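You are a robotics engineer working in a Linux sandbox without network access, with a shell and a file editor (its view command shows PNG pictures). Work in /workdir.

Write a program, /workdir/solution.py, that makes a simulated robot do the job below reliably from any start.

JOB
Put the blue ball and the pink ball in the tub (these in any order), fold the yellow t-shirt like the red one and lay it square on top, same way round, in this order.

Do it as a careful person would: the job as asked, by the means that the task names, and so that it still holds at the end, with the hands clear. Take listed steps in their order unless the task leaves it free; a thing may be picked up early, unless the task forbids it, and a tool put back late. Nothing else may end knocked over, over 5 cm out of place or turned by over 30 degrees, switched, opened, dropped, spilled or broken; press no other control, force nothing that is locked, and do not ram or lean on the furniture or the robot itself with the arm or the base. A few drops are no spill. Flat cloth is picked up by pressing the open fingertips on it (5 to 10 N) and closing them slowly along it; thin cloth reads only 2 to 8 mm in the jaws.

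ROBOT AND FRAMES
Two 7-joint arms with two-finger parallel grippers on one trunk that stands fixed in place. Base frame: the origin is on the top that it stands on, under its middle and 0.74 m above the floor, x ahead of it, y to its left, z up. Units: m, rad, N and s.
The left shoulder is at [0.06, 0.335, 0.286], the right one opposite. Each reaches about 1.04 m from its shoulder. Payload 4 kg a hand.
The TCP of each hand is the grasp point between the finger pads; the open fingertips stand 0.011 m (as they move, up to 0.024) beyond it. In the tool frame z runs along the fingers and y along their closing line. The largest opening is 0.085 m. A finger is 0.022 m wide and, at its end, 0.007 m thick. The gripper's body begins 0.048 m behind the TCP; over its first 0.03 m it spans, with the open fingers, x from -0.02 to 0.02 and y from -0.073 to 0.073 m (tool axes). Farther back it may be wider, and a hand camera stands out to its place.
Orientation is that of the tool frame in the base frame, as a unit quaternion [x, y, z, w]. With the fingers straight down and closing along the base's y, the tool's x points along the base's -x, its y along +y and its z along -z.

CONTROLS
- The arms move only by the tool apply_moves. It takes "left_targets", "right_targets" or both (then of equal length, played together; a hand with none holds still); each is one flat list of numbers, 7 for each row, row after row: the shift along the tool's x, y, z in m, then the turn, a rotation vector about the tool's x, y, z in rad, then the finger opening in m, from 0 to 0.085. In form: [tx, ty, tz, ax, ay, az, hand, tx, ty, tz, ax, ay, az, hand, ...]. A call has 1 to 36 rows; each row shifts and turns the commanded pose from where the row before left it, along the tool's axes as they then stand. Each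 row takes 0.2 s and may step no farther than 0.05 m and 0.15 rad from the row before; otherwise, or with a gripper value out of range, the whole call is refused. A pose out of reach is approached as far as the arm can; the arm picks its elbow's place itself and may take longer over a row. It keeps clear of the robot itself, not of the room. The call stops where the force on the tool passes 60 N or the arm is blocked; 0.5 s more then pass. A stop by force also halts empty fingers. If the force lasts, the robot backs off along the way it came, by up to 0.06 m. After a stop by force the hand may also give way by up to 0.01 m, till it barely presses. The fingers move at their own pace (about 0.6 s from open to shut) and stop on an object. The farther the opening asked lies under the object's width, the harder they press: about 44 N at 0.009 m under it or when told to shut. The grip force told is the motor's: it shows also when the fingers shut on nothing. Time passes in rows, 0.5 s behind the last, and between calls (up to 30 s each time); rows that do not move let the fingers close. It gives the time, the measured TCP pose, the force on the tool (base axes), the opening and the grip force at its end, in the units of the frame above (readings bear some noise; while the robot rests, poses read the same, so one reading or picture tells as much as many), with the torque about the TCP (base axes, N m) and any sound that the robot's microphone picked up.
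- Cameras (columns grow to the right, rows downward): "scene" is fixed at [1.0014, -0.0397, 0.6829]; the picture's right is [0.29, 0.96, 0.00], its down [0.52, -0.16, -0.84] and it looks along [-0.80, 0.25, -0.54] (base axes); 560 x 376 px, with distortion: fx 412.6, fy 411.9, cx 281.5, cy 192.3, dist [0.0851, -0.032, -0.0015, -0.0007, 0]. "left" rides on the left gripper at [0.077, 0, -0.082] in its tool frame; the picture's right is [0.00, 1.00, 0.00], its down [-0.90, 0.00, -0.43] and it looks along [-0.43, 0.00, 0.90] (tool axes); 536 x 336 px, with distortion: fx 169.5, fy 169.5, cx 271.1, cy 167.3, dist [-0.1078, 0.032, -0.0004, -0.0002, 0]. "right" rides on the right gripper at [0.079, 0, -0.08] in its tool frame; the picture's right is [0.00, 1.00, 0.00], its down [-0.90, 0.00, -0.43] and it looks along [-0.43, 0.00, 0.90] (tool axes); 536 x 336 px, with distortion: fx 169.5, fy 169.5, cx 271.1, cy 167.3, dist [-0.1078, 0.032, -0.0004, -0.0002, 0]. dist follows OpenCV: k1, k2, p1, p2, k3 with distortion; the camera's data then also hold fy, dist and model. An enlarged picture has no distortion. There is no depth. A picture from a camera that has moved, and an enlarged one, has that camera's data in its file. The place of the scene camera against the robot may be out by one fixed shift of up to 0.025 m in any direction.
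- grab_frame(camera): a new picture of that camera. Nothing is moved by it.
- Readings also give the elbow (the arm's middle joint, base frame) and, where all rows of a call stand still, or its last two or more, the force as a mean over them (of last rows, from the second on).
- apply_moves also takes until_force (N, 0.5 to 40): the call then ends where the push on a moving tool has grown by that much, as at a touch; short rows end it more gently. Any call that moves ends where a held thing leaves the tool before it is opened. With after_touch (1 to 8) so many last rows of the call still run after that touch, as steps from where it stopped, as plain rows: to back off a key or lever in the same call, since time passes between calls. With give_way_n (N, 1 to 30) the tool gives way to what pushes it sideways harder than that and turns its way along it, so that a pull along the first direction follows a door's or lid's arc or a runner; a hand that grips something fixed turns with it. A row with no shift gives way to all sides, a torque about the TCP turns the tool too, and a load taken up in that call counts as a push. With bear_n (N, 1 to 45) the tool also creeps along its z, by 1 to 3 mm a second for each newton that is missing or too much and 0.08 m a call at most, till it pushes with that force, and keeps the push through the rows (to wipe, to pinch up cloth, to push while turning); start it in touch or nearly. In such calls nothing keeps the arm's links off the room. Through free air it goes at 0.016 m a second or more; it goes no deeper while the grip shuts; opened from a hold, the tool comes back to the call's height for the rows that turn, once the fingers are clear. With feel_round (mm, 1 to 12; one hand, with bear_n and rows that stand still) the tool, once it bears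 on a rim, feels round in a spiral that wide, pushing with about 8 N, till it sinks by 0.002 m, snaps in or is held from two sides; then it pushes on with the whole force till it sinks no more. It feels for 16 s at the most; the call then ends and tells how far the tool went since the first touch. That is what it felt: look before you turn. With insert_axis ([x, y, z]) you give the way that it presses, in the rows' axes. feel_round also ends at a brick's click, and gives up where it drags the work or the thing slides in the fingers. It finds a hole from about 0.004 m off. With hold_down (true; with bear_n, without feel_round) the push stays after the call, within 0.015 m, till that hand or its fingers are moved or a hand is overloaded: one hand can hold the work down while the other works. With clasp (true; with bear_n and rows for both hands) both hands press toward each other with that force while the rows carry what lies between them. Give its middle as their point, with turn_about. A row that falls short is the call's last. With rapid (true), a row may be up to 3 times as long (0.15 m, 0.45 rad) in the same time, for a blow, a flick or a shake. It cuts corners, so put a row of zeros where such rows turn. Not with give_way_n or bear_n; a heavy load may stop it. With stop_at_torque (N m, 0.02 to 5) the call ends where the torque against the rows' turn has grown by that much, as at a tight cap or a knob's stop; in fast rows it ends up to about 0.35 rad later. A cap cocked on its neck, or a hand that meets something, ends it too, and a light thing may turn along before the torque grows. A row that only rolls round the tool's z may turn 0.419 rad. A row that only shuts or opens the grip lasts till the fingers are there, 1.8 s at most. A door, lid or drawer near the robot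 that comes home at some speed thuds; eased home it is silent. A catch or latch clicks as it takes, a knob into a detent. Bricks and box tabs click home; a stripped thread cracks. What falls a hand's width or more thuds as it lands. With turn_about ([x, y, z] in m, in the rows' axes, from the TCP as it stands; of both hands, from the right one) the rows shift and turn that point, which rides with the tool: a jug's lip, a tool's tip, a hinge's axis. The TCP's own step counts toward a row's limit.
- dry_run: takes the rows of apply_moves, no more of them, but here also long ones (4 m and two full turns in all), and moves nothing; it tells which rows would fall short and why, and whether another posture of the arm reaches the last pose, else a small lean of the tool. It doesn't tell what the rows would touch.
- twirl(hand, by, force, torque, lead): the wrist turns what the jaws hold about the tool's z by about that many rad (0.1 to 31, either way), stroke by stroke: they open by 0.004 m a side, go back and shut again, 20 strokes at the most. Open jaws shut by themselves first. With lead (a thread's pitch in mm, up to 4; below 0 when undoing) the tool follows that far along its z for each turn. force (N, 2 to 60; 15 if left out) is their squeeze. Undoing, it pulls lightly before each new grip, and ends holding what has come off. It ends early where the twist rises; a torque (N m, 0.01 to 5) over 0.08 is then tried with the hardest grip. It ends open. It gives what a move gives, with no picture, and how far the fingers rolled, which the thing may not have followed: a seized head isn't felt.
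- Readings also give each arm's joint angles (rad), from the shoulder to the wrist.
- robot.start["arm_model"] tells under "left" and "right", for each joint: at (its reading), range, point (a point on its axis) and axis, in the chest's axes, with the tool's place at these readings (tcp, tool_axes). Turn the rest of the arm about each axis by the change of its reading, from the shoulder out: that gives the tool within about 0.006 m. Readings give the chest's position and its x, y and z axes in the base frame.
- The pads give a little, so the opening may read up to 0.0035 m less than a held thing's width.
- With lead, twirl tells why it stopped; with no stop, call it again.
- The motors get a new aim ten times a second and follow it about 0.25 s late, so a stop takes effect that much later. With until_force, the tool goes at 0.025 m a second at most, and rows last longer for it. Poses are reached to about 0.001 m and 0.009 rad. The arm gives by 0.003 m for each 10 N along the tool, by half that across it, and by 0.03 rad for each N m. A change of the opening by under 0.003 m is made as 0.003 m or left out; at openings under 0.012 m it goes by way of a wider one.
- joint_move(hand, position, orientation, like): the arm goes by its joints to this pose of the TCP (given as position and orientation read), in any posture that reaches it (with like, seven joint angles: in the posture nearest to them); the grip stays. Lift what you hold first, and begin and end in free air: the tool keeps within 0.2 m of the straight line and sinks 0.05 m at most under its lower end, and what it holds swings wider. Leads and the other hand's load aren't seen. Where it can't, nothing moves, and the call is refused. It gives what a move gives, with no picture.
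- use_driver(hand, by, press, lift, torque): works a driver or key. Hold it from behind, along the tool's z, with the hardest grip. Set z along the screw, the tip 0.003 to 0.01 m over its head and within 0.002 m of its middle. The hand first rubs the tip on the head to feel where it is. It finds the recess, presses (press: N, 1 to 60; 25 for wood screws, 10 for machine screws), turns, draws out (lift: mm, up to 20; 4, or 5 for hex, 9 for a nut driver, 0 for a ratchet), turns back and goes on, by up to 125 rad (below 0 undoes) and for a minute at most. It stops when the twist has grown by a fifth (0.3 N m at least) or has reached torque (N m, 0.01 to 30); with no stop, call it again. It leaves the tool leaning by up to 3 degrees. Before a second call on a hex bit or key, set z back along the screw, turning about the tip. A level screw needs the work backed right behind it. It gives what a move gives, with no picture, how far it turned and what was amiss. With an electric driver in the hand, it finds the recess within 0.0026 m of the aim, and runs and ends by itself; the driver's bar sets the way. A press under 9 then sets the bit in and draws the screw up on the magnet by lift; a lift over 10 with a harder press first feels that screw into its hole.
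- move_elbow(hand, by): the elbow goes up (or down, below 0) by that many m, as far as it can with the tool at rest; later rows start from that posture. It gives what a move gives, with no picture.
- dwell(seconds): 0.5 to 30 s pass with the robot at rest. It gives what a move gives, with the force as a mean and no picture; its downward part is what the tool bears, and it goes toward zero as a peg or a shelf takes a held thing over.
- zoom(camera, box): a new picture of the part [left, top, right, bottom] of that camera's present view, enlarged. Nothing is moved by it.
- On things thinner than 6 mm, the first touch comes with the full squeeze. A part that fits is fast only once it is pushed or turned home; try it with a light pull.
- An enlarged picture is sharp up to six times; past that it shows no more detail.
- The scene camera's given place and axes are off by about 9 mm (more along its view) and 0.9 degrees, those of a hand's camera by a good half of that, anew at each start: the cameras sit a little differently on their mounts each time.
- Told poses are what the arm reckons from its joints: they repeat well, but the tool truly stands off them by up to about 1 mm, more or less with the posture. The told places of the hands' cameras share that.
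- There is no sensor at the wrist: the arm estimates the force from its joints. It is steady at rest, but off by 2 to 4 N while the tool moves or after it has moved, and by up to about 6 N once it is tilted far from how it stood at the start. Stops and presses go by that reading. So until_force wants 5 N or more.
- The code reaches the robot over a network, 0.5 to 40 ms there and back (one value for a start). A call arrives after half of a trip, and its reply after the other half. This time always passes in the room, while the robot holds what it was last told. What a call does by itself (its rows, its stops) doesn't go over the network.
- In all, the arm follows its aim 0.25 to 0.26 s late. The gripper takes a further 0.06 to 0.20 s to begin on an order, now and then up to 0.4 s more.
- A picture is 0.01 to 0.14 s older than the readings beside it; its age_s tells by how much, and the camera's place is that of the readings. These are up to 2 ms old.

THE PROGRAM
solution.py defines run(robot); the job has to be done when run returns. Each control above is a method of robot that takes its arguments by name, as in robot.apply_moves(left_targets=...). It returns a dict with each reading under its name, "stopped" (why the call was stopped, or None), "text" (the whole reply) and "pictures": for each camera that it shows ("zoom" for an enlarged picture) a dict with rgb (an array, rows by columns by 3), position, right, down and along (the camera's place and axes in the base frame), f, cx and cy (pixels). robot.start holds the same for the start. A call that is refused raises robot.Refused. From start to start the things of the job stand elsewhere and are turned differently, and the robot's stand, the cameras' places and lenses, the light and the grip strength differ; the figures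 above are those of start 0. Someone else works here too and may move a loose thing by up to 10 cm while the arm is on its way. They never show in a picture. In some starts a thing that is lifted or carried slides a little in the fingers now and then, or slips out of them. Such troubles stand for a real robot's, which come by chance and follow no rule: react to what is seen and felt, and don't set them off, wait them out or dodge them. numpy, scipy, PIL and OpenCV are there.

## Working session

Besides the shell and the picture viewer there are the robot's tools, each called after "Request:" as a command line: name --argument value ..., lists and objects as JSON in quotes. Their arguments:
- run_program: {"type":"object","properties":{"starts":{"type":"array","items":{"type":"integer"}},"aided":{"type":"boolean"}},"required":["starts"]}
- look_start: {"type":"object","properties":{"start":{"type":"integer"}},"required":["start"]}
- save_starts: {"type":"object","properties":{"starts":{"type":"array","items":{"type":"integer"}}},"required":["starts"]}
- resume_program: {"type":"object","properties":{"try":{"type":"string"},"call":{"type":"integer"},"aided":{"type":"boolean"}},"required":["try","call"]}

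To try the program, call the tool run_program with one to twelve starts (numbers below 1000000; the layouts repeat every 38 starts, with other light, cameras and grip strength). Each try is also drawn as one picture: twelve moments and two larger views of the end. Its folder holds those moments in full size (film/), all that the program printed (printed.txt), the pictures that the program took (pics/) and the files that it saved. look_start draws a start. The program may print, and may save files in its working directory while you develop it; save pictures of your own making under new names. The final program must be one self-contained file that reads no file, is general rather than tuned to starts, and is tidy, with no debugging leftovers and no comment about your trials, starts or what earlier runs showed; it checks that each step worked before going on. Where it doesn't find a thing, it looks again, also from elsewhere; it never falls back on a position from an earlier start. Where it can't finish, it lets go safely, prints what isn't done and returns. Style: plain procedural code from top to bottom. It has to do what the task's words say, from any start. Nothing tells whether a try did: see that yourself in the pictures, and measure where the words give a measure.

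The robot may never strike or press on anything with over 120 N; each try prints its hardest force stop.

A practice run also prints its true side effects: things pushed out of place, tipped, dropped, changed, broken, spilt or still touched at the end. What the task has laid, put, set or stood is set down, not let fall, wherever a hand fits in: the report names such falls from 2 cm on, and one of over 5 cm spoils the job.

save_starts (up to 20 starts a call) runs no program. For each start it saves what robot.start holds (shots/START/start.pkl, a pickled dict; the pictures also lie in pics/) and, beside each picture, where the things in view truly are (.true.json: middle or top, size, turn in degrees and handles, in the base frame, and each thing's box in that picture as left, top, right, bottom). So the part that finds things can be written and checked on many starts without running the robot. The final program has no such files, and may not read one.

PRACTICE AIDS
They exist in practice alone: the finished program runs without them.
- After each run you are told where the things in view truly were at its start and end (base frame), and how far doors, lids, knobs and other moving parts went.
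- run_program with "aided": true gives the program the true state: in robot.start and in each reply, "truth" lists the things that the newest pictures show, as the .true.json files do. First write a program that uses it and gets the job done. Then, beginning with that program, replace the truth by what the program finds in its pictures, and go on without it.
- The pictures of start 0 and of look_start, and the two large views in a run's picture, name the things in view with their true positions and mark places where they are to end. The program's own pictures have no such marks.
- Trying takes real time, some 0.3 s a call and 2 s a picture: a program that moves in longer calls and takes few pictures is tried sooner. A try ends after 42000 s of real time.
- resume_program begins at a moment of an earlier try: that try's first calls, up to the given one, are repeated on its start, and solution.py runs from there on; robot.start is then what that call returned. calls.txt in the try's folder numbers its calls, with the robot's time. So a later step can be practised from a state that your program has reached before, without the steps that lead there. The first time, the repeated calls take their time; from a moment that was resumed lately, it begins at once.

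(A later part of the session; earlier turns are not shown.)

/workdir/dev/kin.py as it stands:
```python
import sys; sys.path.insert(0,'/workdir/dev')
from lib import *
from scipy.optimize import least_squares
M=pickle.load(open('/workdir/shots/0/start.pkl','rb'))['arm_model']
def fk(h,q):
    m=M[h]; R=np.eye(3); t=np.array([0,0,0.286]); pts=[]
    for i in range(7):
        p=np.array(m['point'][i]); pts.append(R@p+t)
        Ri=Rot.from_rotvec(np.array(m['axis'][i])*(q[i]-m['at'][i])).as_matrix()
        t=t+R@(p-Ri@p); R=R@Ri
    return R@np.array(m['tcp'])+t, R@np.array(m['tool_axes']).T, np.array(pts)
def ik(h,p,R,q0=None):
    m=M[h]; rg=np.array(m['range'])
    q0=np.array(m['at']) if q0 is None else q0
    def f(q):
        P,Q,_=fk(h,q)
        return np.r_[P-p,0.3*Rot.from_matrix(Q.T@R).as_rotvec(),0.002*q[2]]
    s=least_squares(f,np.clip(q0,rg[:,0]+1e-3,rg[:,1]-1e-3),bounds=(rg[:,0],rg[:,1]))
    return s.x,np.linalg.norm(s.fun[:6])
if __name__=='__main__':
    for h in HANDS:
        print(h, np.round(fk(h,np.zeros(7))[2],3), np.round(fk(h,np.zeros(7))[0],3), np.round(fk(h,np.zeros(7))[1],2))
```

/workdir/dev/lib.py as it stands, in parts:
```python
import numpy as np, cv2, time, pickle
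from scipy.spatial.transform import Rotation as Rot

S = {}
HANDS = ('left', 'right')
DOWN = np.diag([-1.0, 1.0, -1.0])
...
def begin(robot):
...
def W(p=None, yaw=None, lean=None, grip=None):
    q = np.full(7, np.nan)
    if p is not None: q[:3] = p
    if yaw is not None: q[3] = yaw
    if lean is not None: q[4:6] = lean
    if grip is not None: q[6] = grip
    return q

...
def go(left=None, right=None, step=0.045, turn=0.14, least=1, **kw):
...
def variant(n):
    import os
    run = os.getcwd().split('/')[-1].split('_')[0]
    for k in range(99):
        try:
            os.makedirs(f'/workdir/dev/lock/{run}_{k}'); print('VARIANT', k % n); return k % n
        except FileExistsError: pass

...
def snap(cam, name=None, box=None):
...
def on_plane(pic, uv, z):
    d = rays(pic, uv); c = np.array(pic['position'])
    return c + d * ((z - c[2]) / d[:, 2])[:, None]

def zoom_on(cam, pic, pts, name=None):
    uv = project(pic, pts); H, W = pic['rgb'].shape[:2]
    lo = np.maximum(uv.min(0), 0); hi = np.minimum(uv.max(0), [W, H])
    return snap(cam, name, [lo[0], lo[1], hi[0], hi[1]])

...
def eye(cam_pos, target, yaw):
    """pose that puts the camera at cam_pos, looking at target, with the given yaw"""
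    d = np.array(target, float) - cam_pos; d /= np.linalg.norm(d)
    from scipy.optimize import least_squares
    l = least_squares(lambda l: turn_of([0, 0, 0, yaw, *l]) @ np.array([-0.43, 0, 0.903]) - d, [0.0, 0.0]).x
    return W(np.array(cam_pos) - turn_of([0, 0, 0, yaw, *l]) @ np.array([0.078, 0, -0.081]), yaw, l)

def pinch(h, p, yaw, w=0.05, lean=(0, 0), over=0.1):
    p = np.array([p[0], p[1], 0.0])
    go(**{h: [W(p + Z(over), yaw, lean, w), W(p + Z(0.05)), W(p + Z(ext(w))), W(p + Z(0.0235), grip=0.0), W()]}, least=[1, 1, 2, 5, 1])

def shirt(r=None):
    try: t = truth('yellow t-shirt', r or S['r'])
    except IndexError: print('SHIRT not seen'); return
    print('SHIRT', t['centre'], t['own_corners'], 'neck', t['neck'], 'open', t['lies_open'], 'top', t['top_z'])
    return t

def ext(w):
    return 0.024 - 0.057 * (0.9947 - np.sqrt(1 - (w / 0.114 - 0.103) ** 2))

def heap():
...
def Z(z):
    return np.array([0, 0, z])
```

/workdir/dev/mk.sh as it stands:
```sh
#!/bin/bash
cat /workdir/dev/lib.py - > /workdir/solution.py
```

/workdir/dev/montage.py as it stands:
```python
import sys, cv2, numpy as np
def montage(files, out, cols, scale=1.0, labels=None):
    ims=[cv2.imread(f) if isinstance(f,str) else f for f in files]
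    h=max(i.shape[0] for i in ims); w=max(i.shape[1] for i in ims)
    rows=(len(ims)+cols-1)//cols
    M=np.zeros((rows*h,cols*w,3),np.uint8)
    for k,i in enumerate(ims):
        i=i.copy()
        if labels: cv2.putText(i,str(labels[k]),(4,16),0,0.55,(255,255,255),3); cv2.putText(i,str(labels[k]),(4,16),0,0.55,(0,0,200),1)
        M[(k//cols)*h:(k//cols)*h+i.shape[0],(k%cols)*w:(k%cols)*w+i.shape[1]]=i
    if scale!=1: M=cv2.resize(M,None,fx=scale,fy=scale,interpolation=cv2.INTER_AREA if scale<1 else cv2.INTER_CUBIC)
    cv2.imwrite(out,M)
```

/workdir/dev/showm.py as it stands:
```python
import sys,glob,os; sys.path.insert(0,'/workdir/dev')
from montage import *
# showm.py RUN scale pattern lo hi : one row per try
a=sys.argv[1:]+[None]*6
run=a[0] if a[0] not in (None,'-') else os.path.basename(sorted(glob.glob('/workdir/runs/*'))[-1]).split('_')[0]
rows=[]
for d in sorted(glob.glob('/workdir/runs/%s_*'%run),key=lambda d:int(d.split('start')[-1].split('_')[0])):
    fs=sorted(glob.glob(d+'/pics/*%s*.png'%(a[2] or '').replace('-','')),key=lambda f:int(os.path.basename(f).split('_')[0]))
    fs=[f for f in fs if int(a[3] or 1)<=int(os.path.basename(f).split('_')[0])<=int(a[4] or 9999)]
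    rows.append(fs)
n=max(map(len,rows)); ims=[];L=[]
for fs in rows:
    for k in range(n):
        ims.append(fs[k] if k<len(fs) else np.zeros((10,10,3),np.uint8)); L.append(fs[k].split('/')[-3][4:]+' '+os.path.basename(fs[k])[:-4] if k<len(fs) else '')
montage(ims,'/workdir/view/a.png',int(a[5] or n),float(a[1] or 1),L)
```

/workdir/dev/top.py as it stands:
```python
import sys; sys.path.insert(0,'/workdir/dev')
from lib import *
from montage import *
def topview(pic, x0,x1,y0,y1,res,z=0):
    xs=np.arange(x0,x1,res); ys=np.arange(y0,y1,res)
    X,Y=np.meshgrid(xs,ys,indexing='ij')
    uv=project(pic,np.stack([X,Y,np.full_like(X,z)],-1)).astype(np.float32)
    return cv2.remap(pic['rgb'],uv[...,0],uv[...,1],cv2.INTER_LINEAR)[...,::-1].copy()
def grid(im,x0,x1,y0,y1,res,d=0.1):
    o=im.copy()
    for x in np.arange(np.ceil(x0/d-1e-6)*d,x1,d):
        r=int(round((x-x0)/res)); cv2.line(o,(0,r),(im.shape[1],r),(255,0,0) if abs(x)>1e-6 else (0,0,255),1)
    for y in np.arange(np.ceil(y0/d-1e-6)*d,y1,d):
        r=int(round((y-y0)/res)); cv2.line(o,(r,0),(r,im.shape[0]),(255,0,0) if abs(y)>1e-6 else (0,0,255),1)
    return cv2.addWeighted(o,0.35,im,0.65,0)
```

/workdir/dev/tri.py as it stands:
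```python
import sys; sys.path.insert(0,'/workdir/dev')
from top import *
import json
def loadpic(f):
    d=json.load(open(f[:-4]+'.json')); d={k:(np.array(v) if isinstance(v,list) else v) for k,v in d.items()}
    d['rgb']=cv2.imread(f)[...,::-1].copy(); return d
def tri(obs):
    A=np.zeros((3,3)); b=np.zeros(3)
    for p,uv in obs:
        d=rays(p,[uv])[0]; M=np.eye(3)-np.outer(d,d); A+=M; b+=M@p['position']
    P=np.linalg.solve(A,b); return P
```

View /workdir/view/a.png

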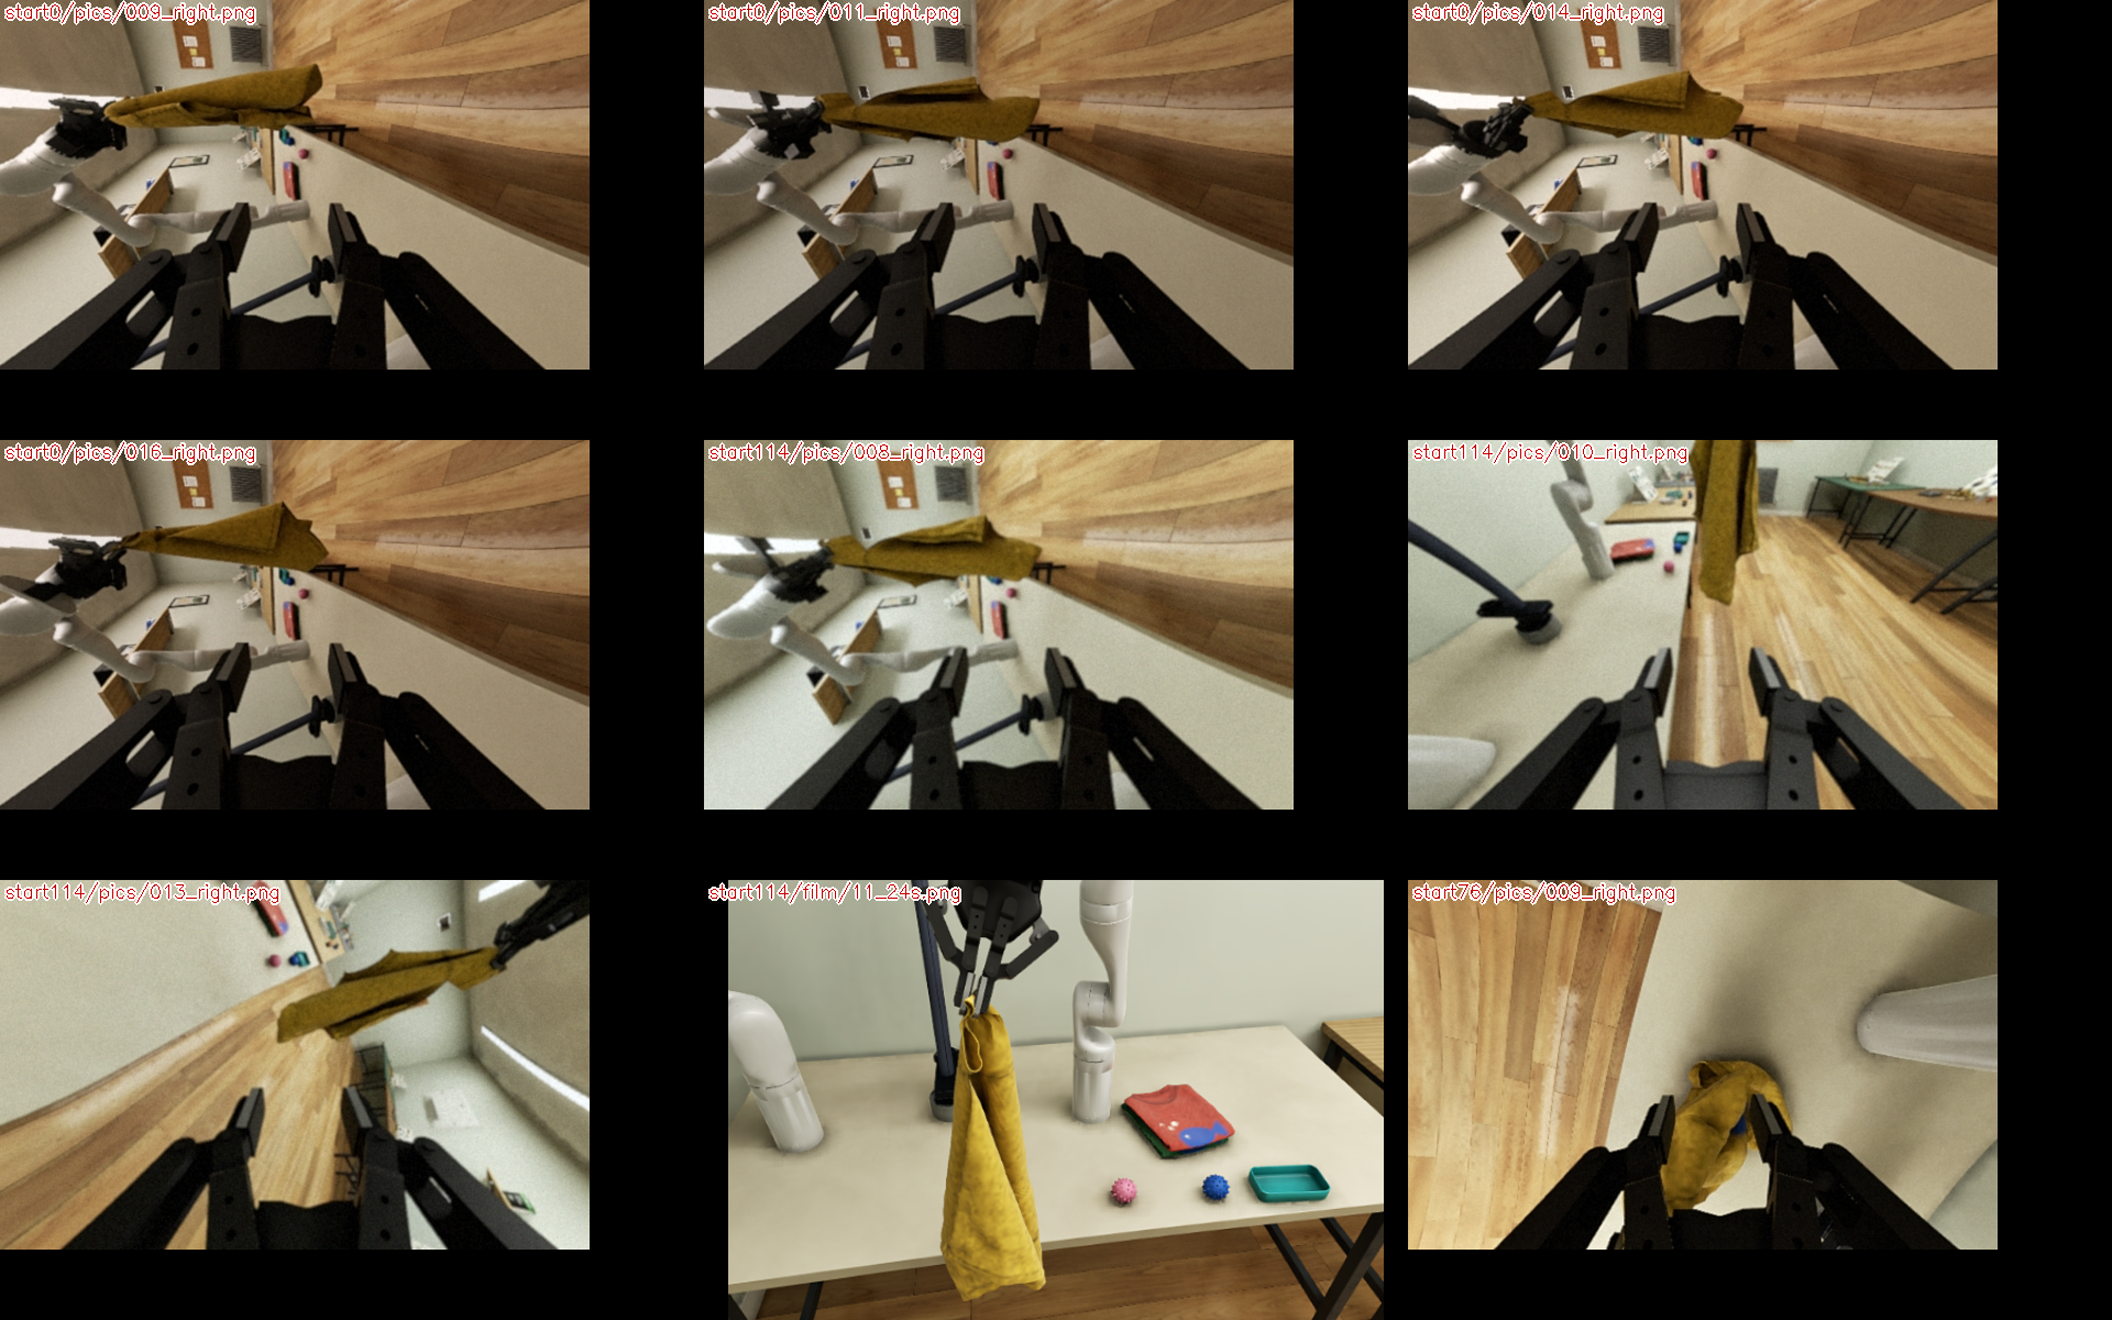

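```bash
cd /workdir; dev/mk.sh <<'E'

def run(robot):
    begin(robot)
    v = variant(8)
    f, a = heap()
    A = f(0.345, -0.078)
    go(right=W([0.35, -0.45, 0.3], -90, (0, 0), 0.05), left=W([0.38, 0.2, 0.25], -180, (0, 0), 0.05))
    pinch('left', A, a - 180)
    y = [-120, -165, -210, -255][v % 4]
    go(left=[W(A + Z(0.3)), W([0.22, -0.08, 0.53], y, (-10, -35)), W(), W([0.27, 0.02, 0.36], None, (0, -20)), W([0.42, 0.22, 0.12], None, (0, 0)), W([0.48, 0.3, 0.08])], least=[1, 1, 4, 1, 1, 1])
    go(right=eye(np.array([0.25, -0.05, 0.36]), [0.25, -0.02, 0], -90)); p = snap('right'); shirt()
    c = np.array([0.26, 0.02, 0])
    zoom_on('right', p, [c + [0.17, 0.2, 0], c - [0.17, 0.17, 0]])
E
```

```text
(no output)
```

Request:
run_program --starts '[0,1,4,13,14,17,18,25]' --aided true

```text
start 0: the program ran to its end; ended at 27 s after 6 calls; force stops 0; side effects: ld tee is still touched; picture: runs/007_start0/film.png
truly, at the start (base frame, m): blue ball middle [0.358, 0.517, 0.024], turned 163.0 degrees; tub top [0.361, 0.664, 0.004], turned 86.0 degrees; pink ball middle [0.341, 0.338, 0.024], turned 61.0 degrees; yellow t-shirt middle [0.253, -0.112, 0.029], its own corners (two of the hem, then the upper outer ends) [[0.327, -0.099, 0.002], [0.299, -0.085, 0.001], [0.194, -0.132, 0.001], [0.349, -0.065, 0.002]], the middle of its top edge [0.314, -0.146, 0.036], 23% lying open; tub middle [0.361, 0.664, 0.015], turned 86.0 degrees; folded red t-shirt middle [0.133, 0.515, 0.031], turned 104.0 degrees; folded green t-shirt middle [0.123, 0.502, 0.01], turned 101.0 degrees
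truly, at the end (base frame, m): blue ball middle [0.358, 0.517, 0.024], turned 163.0 degrees; tub top [0.361, 0.664, 0.004], turned 86.0 degrees; pink ball middle [0.341, 0.338, 0.024], turned 61.0 degrees; yellow t-shirt middle [0.359, 0.183, 0.023], its own corners (two of the hem, then the upper outer ends) [[0.466, 0.3, 0.046], [0.39, 0.058, 0.002], [0.181, 0.031, 0.013], [0.489, 0.295, 0.056]], the middle of its top edge [0.387, 0.153, 0.024], 30% lying open; tub middle [0.361, 0.664, 0.015], turned 86.0 degrees; folded red t-shirt middle [0.133, 0.515, 0.031], turned 104.0 degrees; folded green t-shirt middle [0.123, 0.502, 0.01], turned 101.0 degrees
VARIANT 6
[t=5.4 n=23 real 4s] left [0.3798, 0.1999, 0.2507] err=[-0.0002, -0.0001, 0.0007] w=0.0512 F=[1.1, 0.8, -0.5] right [0.3504, -0.451, 0.2996] err=[0.0004, -0.001, -0.0004] w=0.0512 F=[1.2, 2.7, 0.3] 
[t=16.4 n=18 real 200s] left [0.3447, -0.0799, 0.0261] err=[-0.0003, -0.0019, 0.0026] w=0.004 F=[0.7, -0.8, 1.9] 
[t=24.3 n=33 real 150s] left [0.4803, 0.2983, 0.0819] err=[0.0003, -0.0017, 0.0019] w=0.004 F=[-0.7, -0.1, -1.9] 
[t=26.9 n=9 real 25s] right [0.2496, -0.0765, 0.2498] err=[-0.0004, 0.0001, -0.0009] w=0.0512 F=[1.3, 0.3, 0.3] 
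SHIRT [0.359, 0.183, 0.023] [[0.466, 0.3, 0.046], [0.39, 0.058, 0.002], [0.181, 0.031, 0.013], [0.489, 0.295, 0.056]] neck [0.387, 0.153, 0.024] open 0.3 top 0.084

start 1: the program ran to its end; ended at 20 s after 6 calls; force stops 0; side effects: ld tee is still touched; picture: runs/007_start1/film.png
truly, at the start (base frame, m): blue ball middle [0.381, 0.568, 0.024], turned 170.0 degrees; tub top [0.317, 0.729, 0.004], turned 67.0 degrees; pink ball middle [0.405, 0.388, 0.024], turned -47.0 degrees; yellow t-shirt middle [0.231, -0.059, 0.029], its own corners (two of the hem, then the upper outer ends) [[0.301, -0.031, 0.002], [0.271, -0.023, 0.001], [0.178, -0.091, 0.001], [0.315, 0.007, 0.002]], the middle of its top edge [0.298, -0.08, 0.036], 22% lying open; tub middle [0.317, 0.729, 0.015], turned 67.0 degrees; folded red t-shirt middle [0.082, 0.63, 0.031], turned 117.0 degrees; folded green t-shirt middle [0.075, 0.625, 0.01], turned 115.0 degrees
truly, at the end (base frame, m): blue ball middle [0.381, 0.568, 0.024], turned 170.0 degrees; tub top [0.317, 0.729, 0.004], turned 67.0 degrees; pink ball middle [0.405, 0.388, 0.024], turned -47.0 degrees; yellow t-shirt middle [0.348, 0.184, 0.022], its own corners (two of the hem, then the upper outer ends) [[0.464, 0.3, 0.043], [0.35, 0.117, 0.002], [0.21, 0.037, 0.001], [0.491, 0.295, 0.054]], the middle of its top edge [0.355, 0.204, 0.002], 33% lying open
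VARIANT 2
[t=5.2 n=23 real 3s] left [0.3801, 0.1994, 0.2491] err=[0.0001, -0.0006, -0.0009] w=0.0512 F=[0.5, 0.7, 0.2] right [0.3498, -0.45, 0.2994] err=[-0.0002, 0.0, -0.0006] w=0.0512 F=[0.1, 0.5, -0.1] 
[t=9.9 n=16 real 40s] left [0.3142, -0.0092, 0.0263] err=[0.0002, -0.0025, 0.0028] w=0.0043 F=[-0.2, 0.0, 7.7] 
[t=17.4 n=34 real 193s] left [0.4803, 0.3005, 0.0796] err=[0.0003, 0.0005, -0.0004] w=0.004 F=[-2.0, 1.6, 0.9] 
[t=19.9 n=9 real 52s] right [0.249, -0.0761, 0.2504] err=[-0.001, 0.0005, -0.0003] w=0.0512 F=[-2.1, -1.6, -2.3] 
SHIRT [0.348, 0.184, 0.022] [[0.464, 0.3, 0.043], [0.35, 0.117, 0.002], [0.21, 0.037, 0.001], [0.491, 0.295, 0.054]] neck [0.355, 0.204, 0.002] open 0.33 top 0.08

start 4: the program ran to its end; ended at 22 s after 6 calls; force stops 0; side effects: ld tee is still touched; picture: runs/007_start4/film.png
truly, at the start (base frame, m): blue ball middle [0.387, 0.309, 0.024], turned 157.0 degrees; tub top [0.373, 0.715, 0.004], turned 96.0 degrees; pink ball middle [0.318, 0.453, 0.024], turned 32.0 degrees; yellow t-shirt middle [0.199, -0.041, 0.029], its own corners (two of the hem, then the upper outer ends) [[0.275, -0.041, 0.002], [0.25, -0.022, 0.001], [0.138, -0.051, 0.001], [0.302, -0.011, 0.002]], the middle of its top edge [0.254, -0.085, 0.036], 23% lying open; tub middle [0.373, 0.715, 0.015], turned 96.0 degrees; folded red t-shirt middle [0.133, 0.681, 0.031], turned 82.0 degrees; folded green t-shirt middle [0.123, 0.685, 0.01], turned 79.0 degrees
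truly, at the end (base frame, m): blue ball middle [0.387, 0.309, 0.024], turned 157.0 degrees; tub top [0.373, 0.715, 0.004], turned 96.0 degrees; pink ball middle [0.318, 0.453, 0.024], turned 32.0 degrees; yellow t-shirt middle [0.354, 0.163, 0.025], its own corners (two of the hem, then the upper outer ends) [[0.466, 0.285, 0.046], [0.331, 0.139, 0.001], [0.196, -0.008, 0.008], [0.491, 0.303, 0.055]], the middle of its top edge [0.387, 0.127, 0.025], 27% lying open; tub middle [0.373, 0.715, 0.015], turned 96.0 degrees
VARIANT 1
[t=5.1 n=23 real 4s] left [0.3792, 0.1999, 0.2506] err=[-0.0008, -0.0001, 0.0006] w=0.0512 F=[0.1, 0.8, 0.1] right [0.3498, -0.4509, 0.2983] err=[-0.0002, -0.0009, -0.0017] w=0.0515 F=[-1.0, 1.2, 0.7] 
[t=11.3 n=17 real 65s] left [0.295, -0.0245, 0.0267] err=[-0.0004, -0.0014, 0.0032] w=0.0045 F=[1.2, -1.1, 3.9] 
[t=19.2 n=33 real 210s] left [0.4797, 0.2987, 0.0815] err=[-0.0003, -0.0013, 0.0015] w=0.004 F=[0.5, -0.1, 0.2] 
[t=21.7 n=9 real 48s] right [0.2498, -0.0764, 0.2494] err=[-0.0002, 0.0002, -0.0013] w=0.0515 F=[0.3, 1.3, 0.5] 
SHIRT [0.354, 0.163, 0.025] [[0.466, 0.285, 0.046], [0.331, 0.139, 0.001], [0.196, -0.008, 0.008], [0.491, 0.303, 0.055]] neck [0.387, 0.127, 0.025] open 0.27 top 0.087

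start 13: the program ran to its end; ended at 29 s after 7 calls; force stops 0; side effects: ld tee is still touched; picture: runs/007_start13/film.png
truly, at the start (base frame, m): blue ball middle [0.418, 0.559, 0.024], turned 89.0 degrees; tub top [0.397, 0.686, 0.004], turned 92.0 degrees; pink ball middle [0.398, 0.388, 0.024], turned 56.0 degrees; yellow t-shirt middle [0.296, -0.073, 0.029], its own corners (two of the hem, then the upper outer ends) [[0.363, -0.037, 0.002], [0.331, -0.033, 0.001], [0.247, -0.111, 0.001], [0.372, 0.002, 0.002]], the middle of its top edge [0.365, -0.086, 0.036], 23% lying open; tub middle [0.397, 0.686, 0.015], turned 92.0 degrees; folded red t-shirt middle [0.177, 0.603, 0.031], turned 93.0 degrees; folded green t-shirt middle [0.166, 0.598, 0.01], turned 90.0 degrees
truly, at the end (base frame, m): blue ball middle [0.418, 0.559, 0.024], turned 89.0 degrees; tub top [0.397, 0.686, 0.004], turned 92.0 degrees; pink ball middle [0.398, 0.388, 0.024], turned 56.0 degrees; yellow t-shirt middle [0.335, 0.159, 0.018], its own corners (two of the hem, then the upper outer ends) [[0.4, 0.027, 0.002], [0.151, 0.02, 0.003], [0.26, 0.038, 0.003], [0.484, 0.288, 0.055]], the middle of its top edge [0.35, 0.246, 0.002], 41% lying open; tub middle [0.397, 0.686, 0.015], turned 92.0 degrees; folded red t-shirt middle [0.177, 0.603, 0.031], turned 93.0 degrees; folded green t-shirt middle [0.166, 0.598, 0.01], turned 90.0 degrees
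VARIANT 3
[t=5.7 n=23 real 4s] left [0.3795, 0.2002, 0.2494] err=[-0.0005, 0.0002, -0.0006] w=0.0512 F=[0.3, 0.0, -0.9] right [0.35, -0.45, 0.3] err=[0.0, 0.0, 0.0] w=0.0492 F=[-0.3, 0.6, 0.8] 
[t=15.5 n=16 real 167s] left [0.3729, -0.0135, 0.0261] err=[0.0005, -0.002, 0.0026] w=0.004 F=[-0.7, -1.0, 5.2] 
[t=24.0 n=40 real 171s] left [0.4011, 0.1947, 0.1506] err=[-0.0001, -0.0003, 0.0006] w=0.004 F=[-0.5, -0.9, -2.4] 
[t=26.0 n=40 real 32s] left [0.4798, 0.2997, 0.0805] err=[-0.0002, -0.0003, 0.0005] w=0.004 F=[0.7, -1.4, -0.2] 
[t=28.5 n=9 real 27s] right [0.249, -0.077, 0.2506] err=[-0.001, -0.0004, -0.0001] w=0.0492 F=[-0.3, 1.4, 0.0] 
SHIRT [0.335, 0.159, 0.018] [[0.4, 0.027, 0.002], [0.151, 0.02, 0.003], [0.26, 0.038, 0.003], [0.484, 0.288, 0.055]] neck [0.35, 0.246, 0.002] open 0.41 top 0.084

start 14: the program ran to its end; ended at 21 s after 6 calls; force stops 0; side effects: ld tee is still touched; picture: runs/007_start14/film.png
truly, at the start (base frame, m): blue ball middle [0.334, 0.379, 0.024], turned 15.0 degrees; tub top [0.317, 0.704, 0.004], turned 126.0 degrees; pink ball middle [0.317, 0.491, 0.024], turned 77.0 degrees; yellow t-shirt middle [0.305, -0.08, 0.029], its own corners (two of the hem, then the upper outer ends) [[0.378, -0.059, 0.002], [0.348, -0.048, 0.001], [0.249, -0.106, 0.001], [0.396, -0.023, 0.002]], the middle of its top edge [0.37, -0.107, 0.036], 23% lying open; tub middle [0.317, 0.704, 0.015], turned 126.0 degrees; folded red t-shirt middle [0.086, 0.592, 0.031], turned 106.0 degrees
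truly, at the end (base frame, m): blue ball middle [0.334, 0.379, 0.024], turned 15.0 degrees; tub top [0.317, 0.704, 0.004], turned 126.0 degrees; pink ball middle [0.317, 0.491, 0.024], turned 77.0 degrees; yellow t-shirt middle [0.37, 0.141, 0.024], its own corners (two of the hem, then the upper outer ends) [[0.475, 0.282, 0.043], [0.288, 0.142, 0.002], [0.277, -0.069, 0.002], [0.484, 0.309, 0.055]], the middle of its top edge [0.414, 0.117, 0.002], 33% lying open; tub middle [0.317, 0.704, 0.015], turned 126.0 degrees
VARIANT 4
[t=5.3 n=23 real 3s] left [0.3789, 0.2, 0.2503] err=[-0.0011, 0.0, 0.0003] w=0.0513 F=[-0.4, -0.3, 0.6] right [0.3499, -0.45, 0.3003] err=[-0.0001, 0.0, 0.0003] w=0.0513 F=[0.3, 0.3, 0.0] 
[t=11.1 n=17 real 57s] left [0.3924, -0.0377, 0.0264] err=[-0.0004, -0.0014, 0.0029] w=0.0042 F=[-0.1, -1.0, 5.4] 
[t=18.9 n=36 real 203s] left [0.4796, 0.3001, 0.0802] err=[-0.0004, 0.0001, 0.0002] w=0.0034 F=[0.8, -0.5, 0.3] 
[t=21.4 n=9 real 54s] right [0.249, -0.0766, 0.2512] err=[-0.001, 0.0, 0.0005] w=0.0513 F=[-0.4, 0.7, 1.1] 
SHIRT [0.37, 0.141, 0.024] [[0.475, 0.282, 0.043], [0.288, 0.142, 0.002], [0.277, -0.069, 0.002], [0.484, 0.309, 0.055]] neck [0.414, 0.117, 0.002] open 0.33 top 0.085

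start 17: the program ran to its end; ended at 22 s after 6 calls; force stops 0; side effects: ld tee is still touched; picture: runs/007_start17/film.png
truly, at the start (base frame, m): blue ball middle [0.384, 0.55, 0.024], turned 69.0 degrees; tub top [0.326, 0.725, 0.004], turned 90.0 degrees; pink ball middle [0.38, 0.301, 0.024], turned -173.0 degrees; yellow t-shirt middle [0.289, -0.041, 0.029], its own corners (two of the hem, then the upper outer ends) [[0.362, -0.063, 0.002], [0.343, -0.038, 0.001], [0.228, -0.032, 0.001], [0.397, -0.042, 0.002]], the middle of its top edge [0.329, -0.099, 0.036], 23% lying open; tub middle [0.326, 0.725, 0.015], turned 90.0 degrees
truly, at the end (base frame, m): blue ball middle [0.384, 0.55, 0.024], turned 69.0 degrees; tub top [0.326, 0.725, 0.004], turned 90.0 degrees; pink ball middle [0.38, 0.301, 0.024], turned -173.0 degrees; yellow t-shirt middle [0.353, 0.163, 0.022], its own corners (two of the hem, then the upper outer ends) [[0.466, 0.293, 0.042], [0.372, 0.126, 0.001], [0.224, -0.028, 0.007], [0.492, 0.304, 0.055]], the middle of its top edge [0.395, 0.126, 0.017], 31% lying open; folded red t-shirt middle [0.126, 0.553, 0.031], turned 82.0 degrees; folded green t-shirt middle [0.116, 0.557, 0.01], turned 79.0 degrees
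VARIANT 5
[t=5.2 n=23 real 3s] left [0.3801, 0.2002, 0.25] err=[0.0001, 0.0002, 0.0] w=0.0517 F=[1.6, 0.6, 1.3] right [0.3498, -0.4508, 0.2992] err=[-0.0002, -0.0008, -0.0008] w=0.0511 F=[0.6, -0.9, 0.1] 
[t=11.7 n=17 real 83s] left [0.3866, -0.0527, 0.0265] err=[0.0001, -0.0007, 0.003] w=0.004 F=[-0.9, -1.5, 7.1] 
[t=19.2 n=34 real 190s] left [0.4801, 0.3003, 0.0802] err=[0.0001, 0.0003, 0.0002] w=0.004 F=[0.2, -0.4, 0.0] 
[t=21.8 n=9 real 48s] right [0.2494, -0.077, 0.2494] err=[-0.0006, -0.0004, -0.0013] w=0.0511 F=[-1.1, -1.0, 3.2] 
SHIRT [0.353, 0.163, 0.022] [[0.466, 0.293, 0.042], [0.372, 0.126, 0.001], [0.224, -0.028, 0.007], [0.492, 0.304, 0.055]] neck [0.395, 0.126, 0.017] open 0.31 top 0.085

start 18: the program ran to its end; ended at 22 s after 6 calls; force stops 0; side effects: ld tee is still touched; picture: runs/007_start18/film.png
truly, at the start (base frame, m): blue ball middle [0.335, 0.287, 0.024], turned 129.0 degrees; tub top [0.38, 0.706, 0.004], turned 94.0 degrees; pink ball middle [0.405, 0.439, 0.024], turned 1.0 degrees; yellow t-shirt middle [0.3, -0.023, 0.029], its own corners (two of the hem, then the upper outer ends) [[0.374, -0.037, 0.002], [0.353, -0.014, 0.001], [0.238, -0.02, 0.001], [0.406, -0.013, 0.002]], the middle of its top edge [0.345, -0.076, 0.036], 23% lying open; folded red t-shirt middle [0.155, 0.568, 0.031], turned 96.0 degrees; tub middle [0.38, 0.706, 0.015], turned 94.0 degrees; folded green t-shirt middle [0.143, 0.559, 0.01], turned 94.0 degrees
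truly, at the end (base frame, m): blue ball middle [0.335, 0.287, 0.024], turned 129.0 degrees; tub top [0.38, 0.706, 0.004], turned 94.0 degrees; pink ball middle [0.405, 0.439, 0.024], turned 1.0 degrees; yellow t-shirt middle [0.371, 0.197, 0.021], its own corners (two of the hem, then the upper outer ends) [[0.473, 0.309, 0.038], [0.418, 0.084, 0.002], [0.177, 0.044, 0.008], [0.483, 0.295, 0.054]], the middle of its top edge [0.334, 0.197, 0.033], 38% lying open; tub middle [0.38, 0.706, 0.015], turned 94.0 degrees; folded red t-shirt middle [0.155, 0.568, 0.031], turned 96.0 degrees; folded green t-shirt middle [0.143, 0.559, 0.01], turned 94.0 degrees
VARIANT 7
[t=5.7 n=23 real 4s] left [0.3803, 0.2002, 0.25] err=[0.0003, 0.0002, 0.0] w=0.0512 F=[1.2, -0.1, -0.3] right [0.3501, -0.4505, 0.301] err=[0.0001, -0.0005, 0.001] w=0.0491 F=[-0.7, 0.8, 1.4] 
[t=11.7 n=17 real 66s] left [0.3984, -0.0255, 0.0266] err=[0.0003, -0.0016, 0.0031] w=0.004 F=[-0.5, -1.0, 5.0] 
[t=19.5 n=36 real 185s] left [0.4797, 0.2998, 0.0804] err=[-0.0003, -0.0002, 0.0004] w=0.004 F=[-0.2, -1.2, -0.5] 
[t=21.9 n=9 real 46s] right [0.249, -0.0768, 0.2518] err=[-0.001, -0.0002, 0.0011] w=0.0491 F=[1.0, -0.4, 1.7] 
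SHIRT [0.371, 0.197, 0.021] [[0.473, 0.309, 0.038], [0.418, 0.084, 0.002], [0.177, 0.044, 0.008], [0.483, 0.295, 0.054]] neck [0.334, 0.197, 0.033] open 0.38 top 0.079

start 25: the program ran to its end; ended at 22 s after 6 calls; force stops 0; side effects: ld tee is still touched; picture: runs/007_start25/film.png
truly, at the start (base frame, m): blue ball middle [0.311, 0.327, 0.024], turned 6.0 degrees; tub top [0.38, 0.583, 0.004], turned 82.0 degrees; pink ball middle [0.336, 0.225, 0.024], turned -5.0 degrees; yellow t-shirt middle [0.276, -0.096, 0.029], its own corners (two of the hem, then the upper outer ends) [[0.345, -0.065, 0.002], [0.314, -0.058, 0.001], [0.224, -0.13, 0.001], [0.357, -0.026, 0.002]], the middle of its top edge [0.344, -0.114, 0.036], 22% lying open; tub middle [0.38, 0.583, 0.015], turned 82.0 degrees; folded red t-shirt middle [0.127, 0.548, 0.031], turned 101.0 degrees; folded green t-shirt middle [0.116, 0.536, 0.01], turned 99.0 degrees
truly, at the end (base frame, m): blue ball middle [0.311, 0.327, 0.024], turned 6.0 degrees; tub top [0.38, 0.583, 0.004], turned 82.0 degrees; pink ball middle [0.336, 0.225, 0.024], turned -5.0 degrees; yellow t-shirt middle [0.353, 0.113, 0.017], its own corners (two of the hem, then the upper outer ends) [[0.284, 0.112, 0.001], [0.308, -0.022, 0.002], [0.216, -0.015, 0.01], [0.484, 0.31, 0.056]], the middle of its top edge [0.401, 0.117, 0.02], 36% lying open; tub middle [0.38, 0.583, 0.015], turned 82.0 degrees; folded red t-shirt middle [0.127, 0.548, 0.031], turned 101.0 degrees; folded green t-shirt middle [0.116, 0.536, 0.01], turned 99.0 degrees
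VARIANT 0
[t=5.3 n=23 real 3s] left [0.3809, 0.1995, 0.2493] err=[0.0009, -0.0005, -0.0007] w=0.0511 F=[-0.3, 0.3, 0.5] right [0.3502, -0.4509, 0.2991] err=[0.0002, -0.0009, -0.0009] w=0.0511 F=[0.4, 1.0, 0.1] 
[t=10.9 n=17 real 52s] left [0.3578, -0.0422, 0.0266] err=[0.0013, -0.0022, 0.0031] w=0.0046 F=[1.0, -2.0, 4.9] 
[t=19.2 n=35 real 197s] left [0.48, 0.2991, 0.0813] err=[0.0, -0.0009, 0.0013] w=0.0046 F=[-0.9, -1.7, -1.5] 
[t=22.3 n=9 real 65s] right [0.2503, -0.0772, 0.251] err=[0.0003, -0.0006, 0.0003] w=0.0511 F=[0.0, -0.1, -0.3] 
SHIRT [0.353, 0.113, 0.017] [[0.284, 0.112, 0.001], [0.308, -0.022, 0.002], [0.216, -0.015, 0.01], [0.484, 0.31, 0.056]] neck [0.401, 0.117, 0.02] open 0.36 top 0.088
```

```bash
cd /workdir; python3 dev/showm.py - 1.1 zoom 1 999 3
```

```text
(no output)
```

View /workdir/view/a.png

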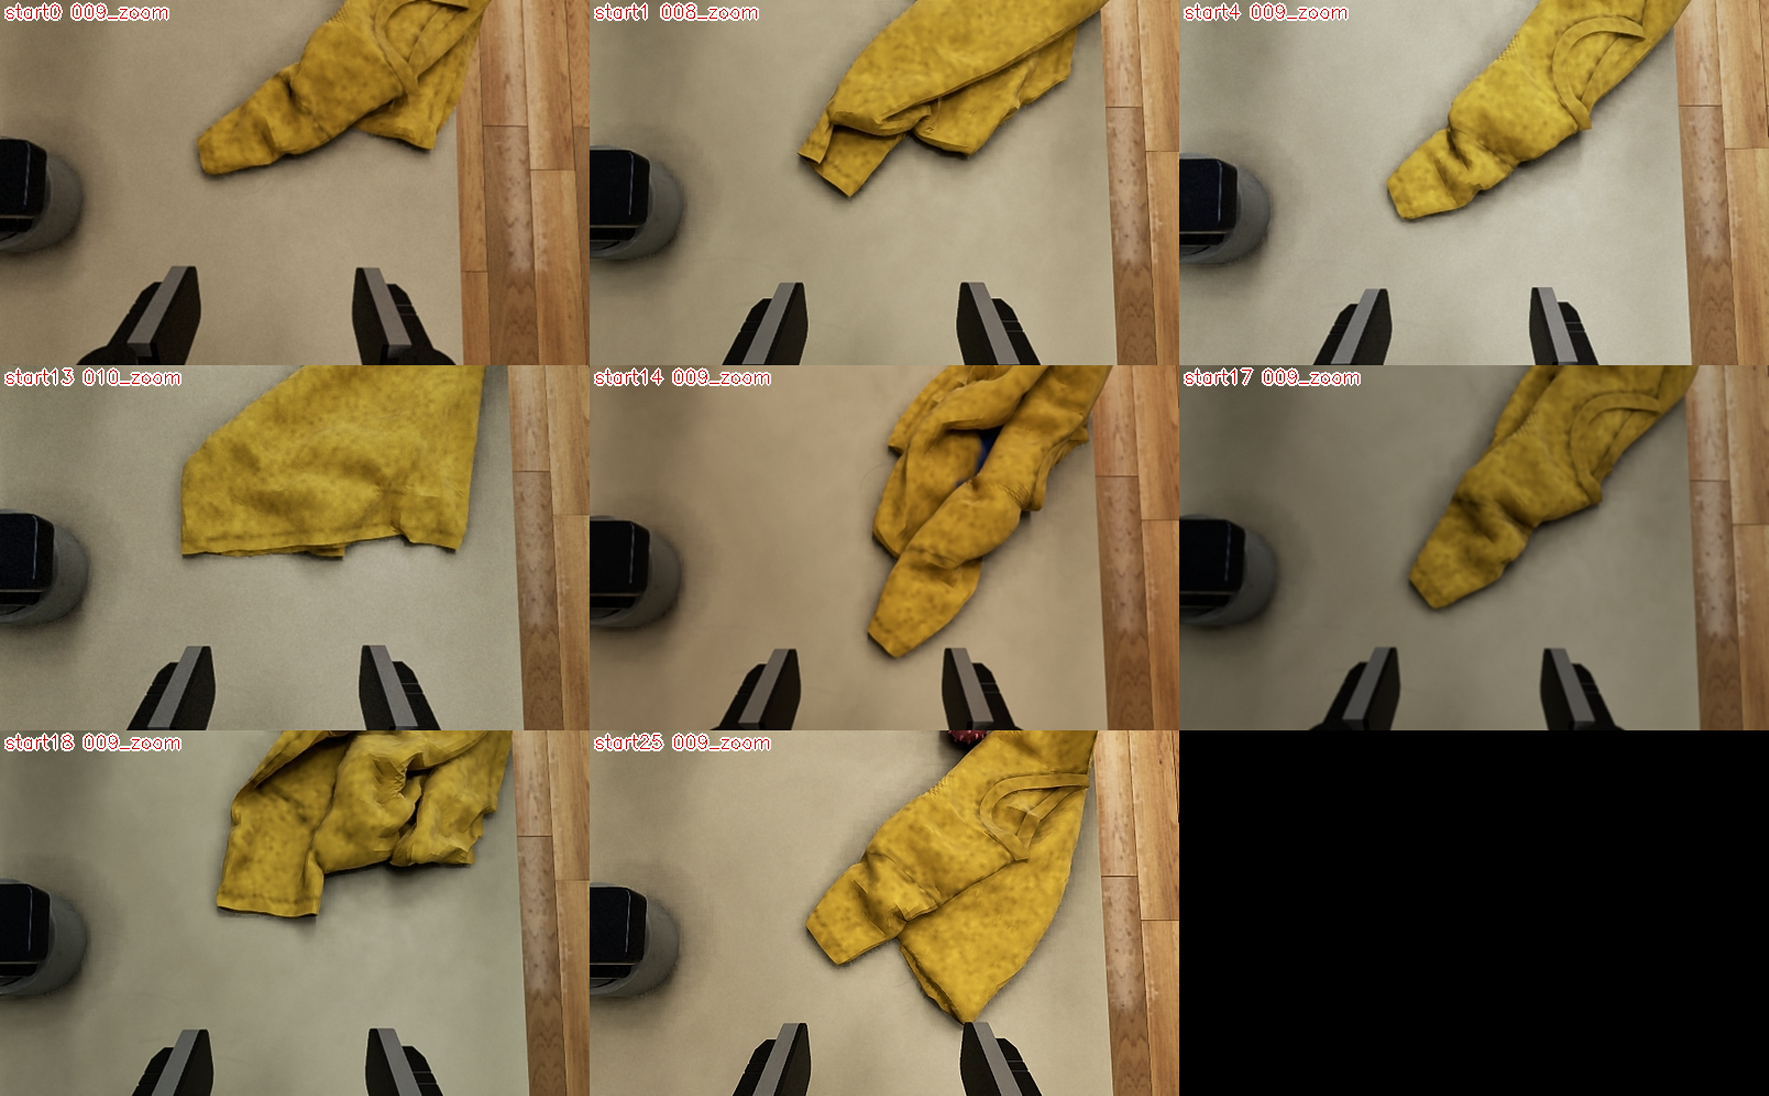

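```bash
cd /workdir; python3 - <<'E'
s=open('dev/lib.py').read()
s=s.replace("import numpy as np, cv2, time, pickle\n","import numpy as np, cv2, time, pickle\nsay = print\ndef print(*a):\n    with open('log.txt', 'a') as f: say(*a, file=f)\n")
open('dev/lib.py','w').write(s)
for f in ('dev/top.py','dev/kin.py','dev/tri.py'):
    s=open(f).read(); s=s.replace("from lib import *\n","from lib import *\nfrom builtins import print\n"); open(f,'w').write(s)
E
cat runs/007_start25/calls.txt; python3 -c "
import sys; sys.path.insert(0,'dev')
from tri import *
a=loadpic('runs/007_start25/pics/009_zoom.png')
print(on_plane(a,np.array([(808-590,925-730),(836-590,964-730),(970-590,1020-730),(902-590,935-730),(1030-590,958-730)])/1.1,0.003))
"
dev/mk.sh <<'E'

def run(robot):
    begin(robot); print(S)
    H = np.array([0.305, -0.012, 0]); B = np.array([0.213, 0.0, 0])
    go(left=[W([0.44, 0.24, 0.04]), W(grip=0.05), W([0.45, 0.25, 0.15])], right=[W([0.3, -0.03, 0.12], -100, (0, 0), 0.04), W(), W()])
    go(right=[W(H + Z(0.05)), W(H + Z(ext(0.04))), W(H + Z(0.0235), grip=0.0), W()], least=[1, 2, 1, 2])
    go(right=[W(H + Z(0.06)), W(H + [0.03, -0.15, 0.07])], left=[W([0.35, 0.15, 0.15], -200), W(B + [0, 0.03, 0.15], -230)])
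    snap('left'); t = shirt()
    B = np.array(t['own_corners'][2]) * [1, 1, 0]
E
```

```text
1 5.3 s apply_moves
2 10.9 s apply_moves
3 19.2 s apply_moves
4 22.3 s apply_moves
5 22.3 s grab_frame
6 22.3 s zoom
[[ 0.17526267  0.01598138  0.003     ]
 [ 0.20345986 -0.02264891  0.003     ]
 [ 0.3337841  -0.07670511  0.003     ]
 [ 0.26818061  0.0061596   0.003     ]
 [ 0.39350399 -0.01636874  0.003     ]]
```

Request:
resume_program --try "runs/007_start25" --call 6 --aided true

```text
start 25: the program ran to its end; ended at 32 s after 4 calls; force stops 0; side effects: ld tee is still touched; picture: runs/008_start25/film.png
truly, at the start (base frame, m): blue ball middle [0.311, 0.327, 0.024], turned 6.0 degrees; tub top [0.38, 0.583, 0.004], turned 82.0 degrees; pink ball middle [0.336, 0.225, 0.024], turned -5.0 degrees; yellow t-shirt middle [0.276, -0.096, 0.029], its own corners (two of the hem, then the upper outer ends) [[0.345, -0.065, 0.002], [0.314, -0.058, 0.001], [0.224, -0.13, 0.001], [0.357, -0.026, 0.002]], the middle of its top edge [0.344, -0.114, 0.036], 22% lying open; tub middle [0.38, 0.583, 0.015], turned 82.0 degrees; folded red t-shirt middle [0.127, 0.548, 0.031], turned 101.0 degrees; folded green t-shirt middle [0.116, 0.536, 0.01], turned 99.0 degrees
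truly, at the end (base frame, m): blue ball middle [0.311, 0.327, 0.024], turned 6.0 degrees; tub top [0.38, 0.583, 0.004], turned 82.0 degrees; pink ball middle [0.336, 0.225, 0.024], turned -5.0 degrees; yellow t-shirt middle [0.349, -0.041, 0.018], its own corners (two of the hem, then the upper outer ends) [[0.287, -0.05, 0.002], [0.324, -0.177, 0.029], [0.272, -0.196, 0.011], [0.411, 0.139, 0.019]], the middle of its top edge [0.395, -0.023, 0.02], 33% lying open
```

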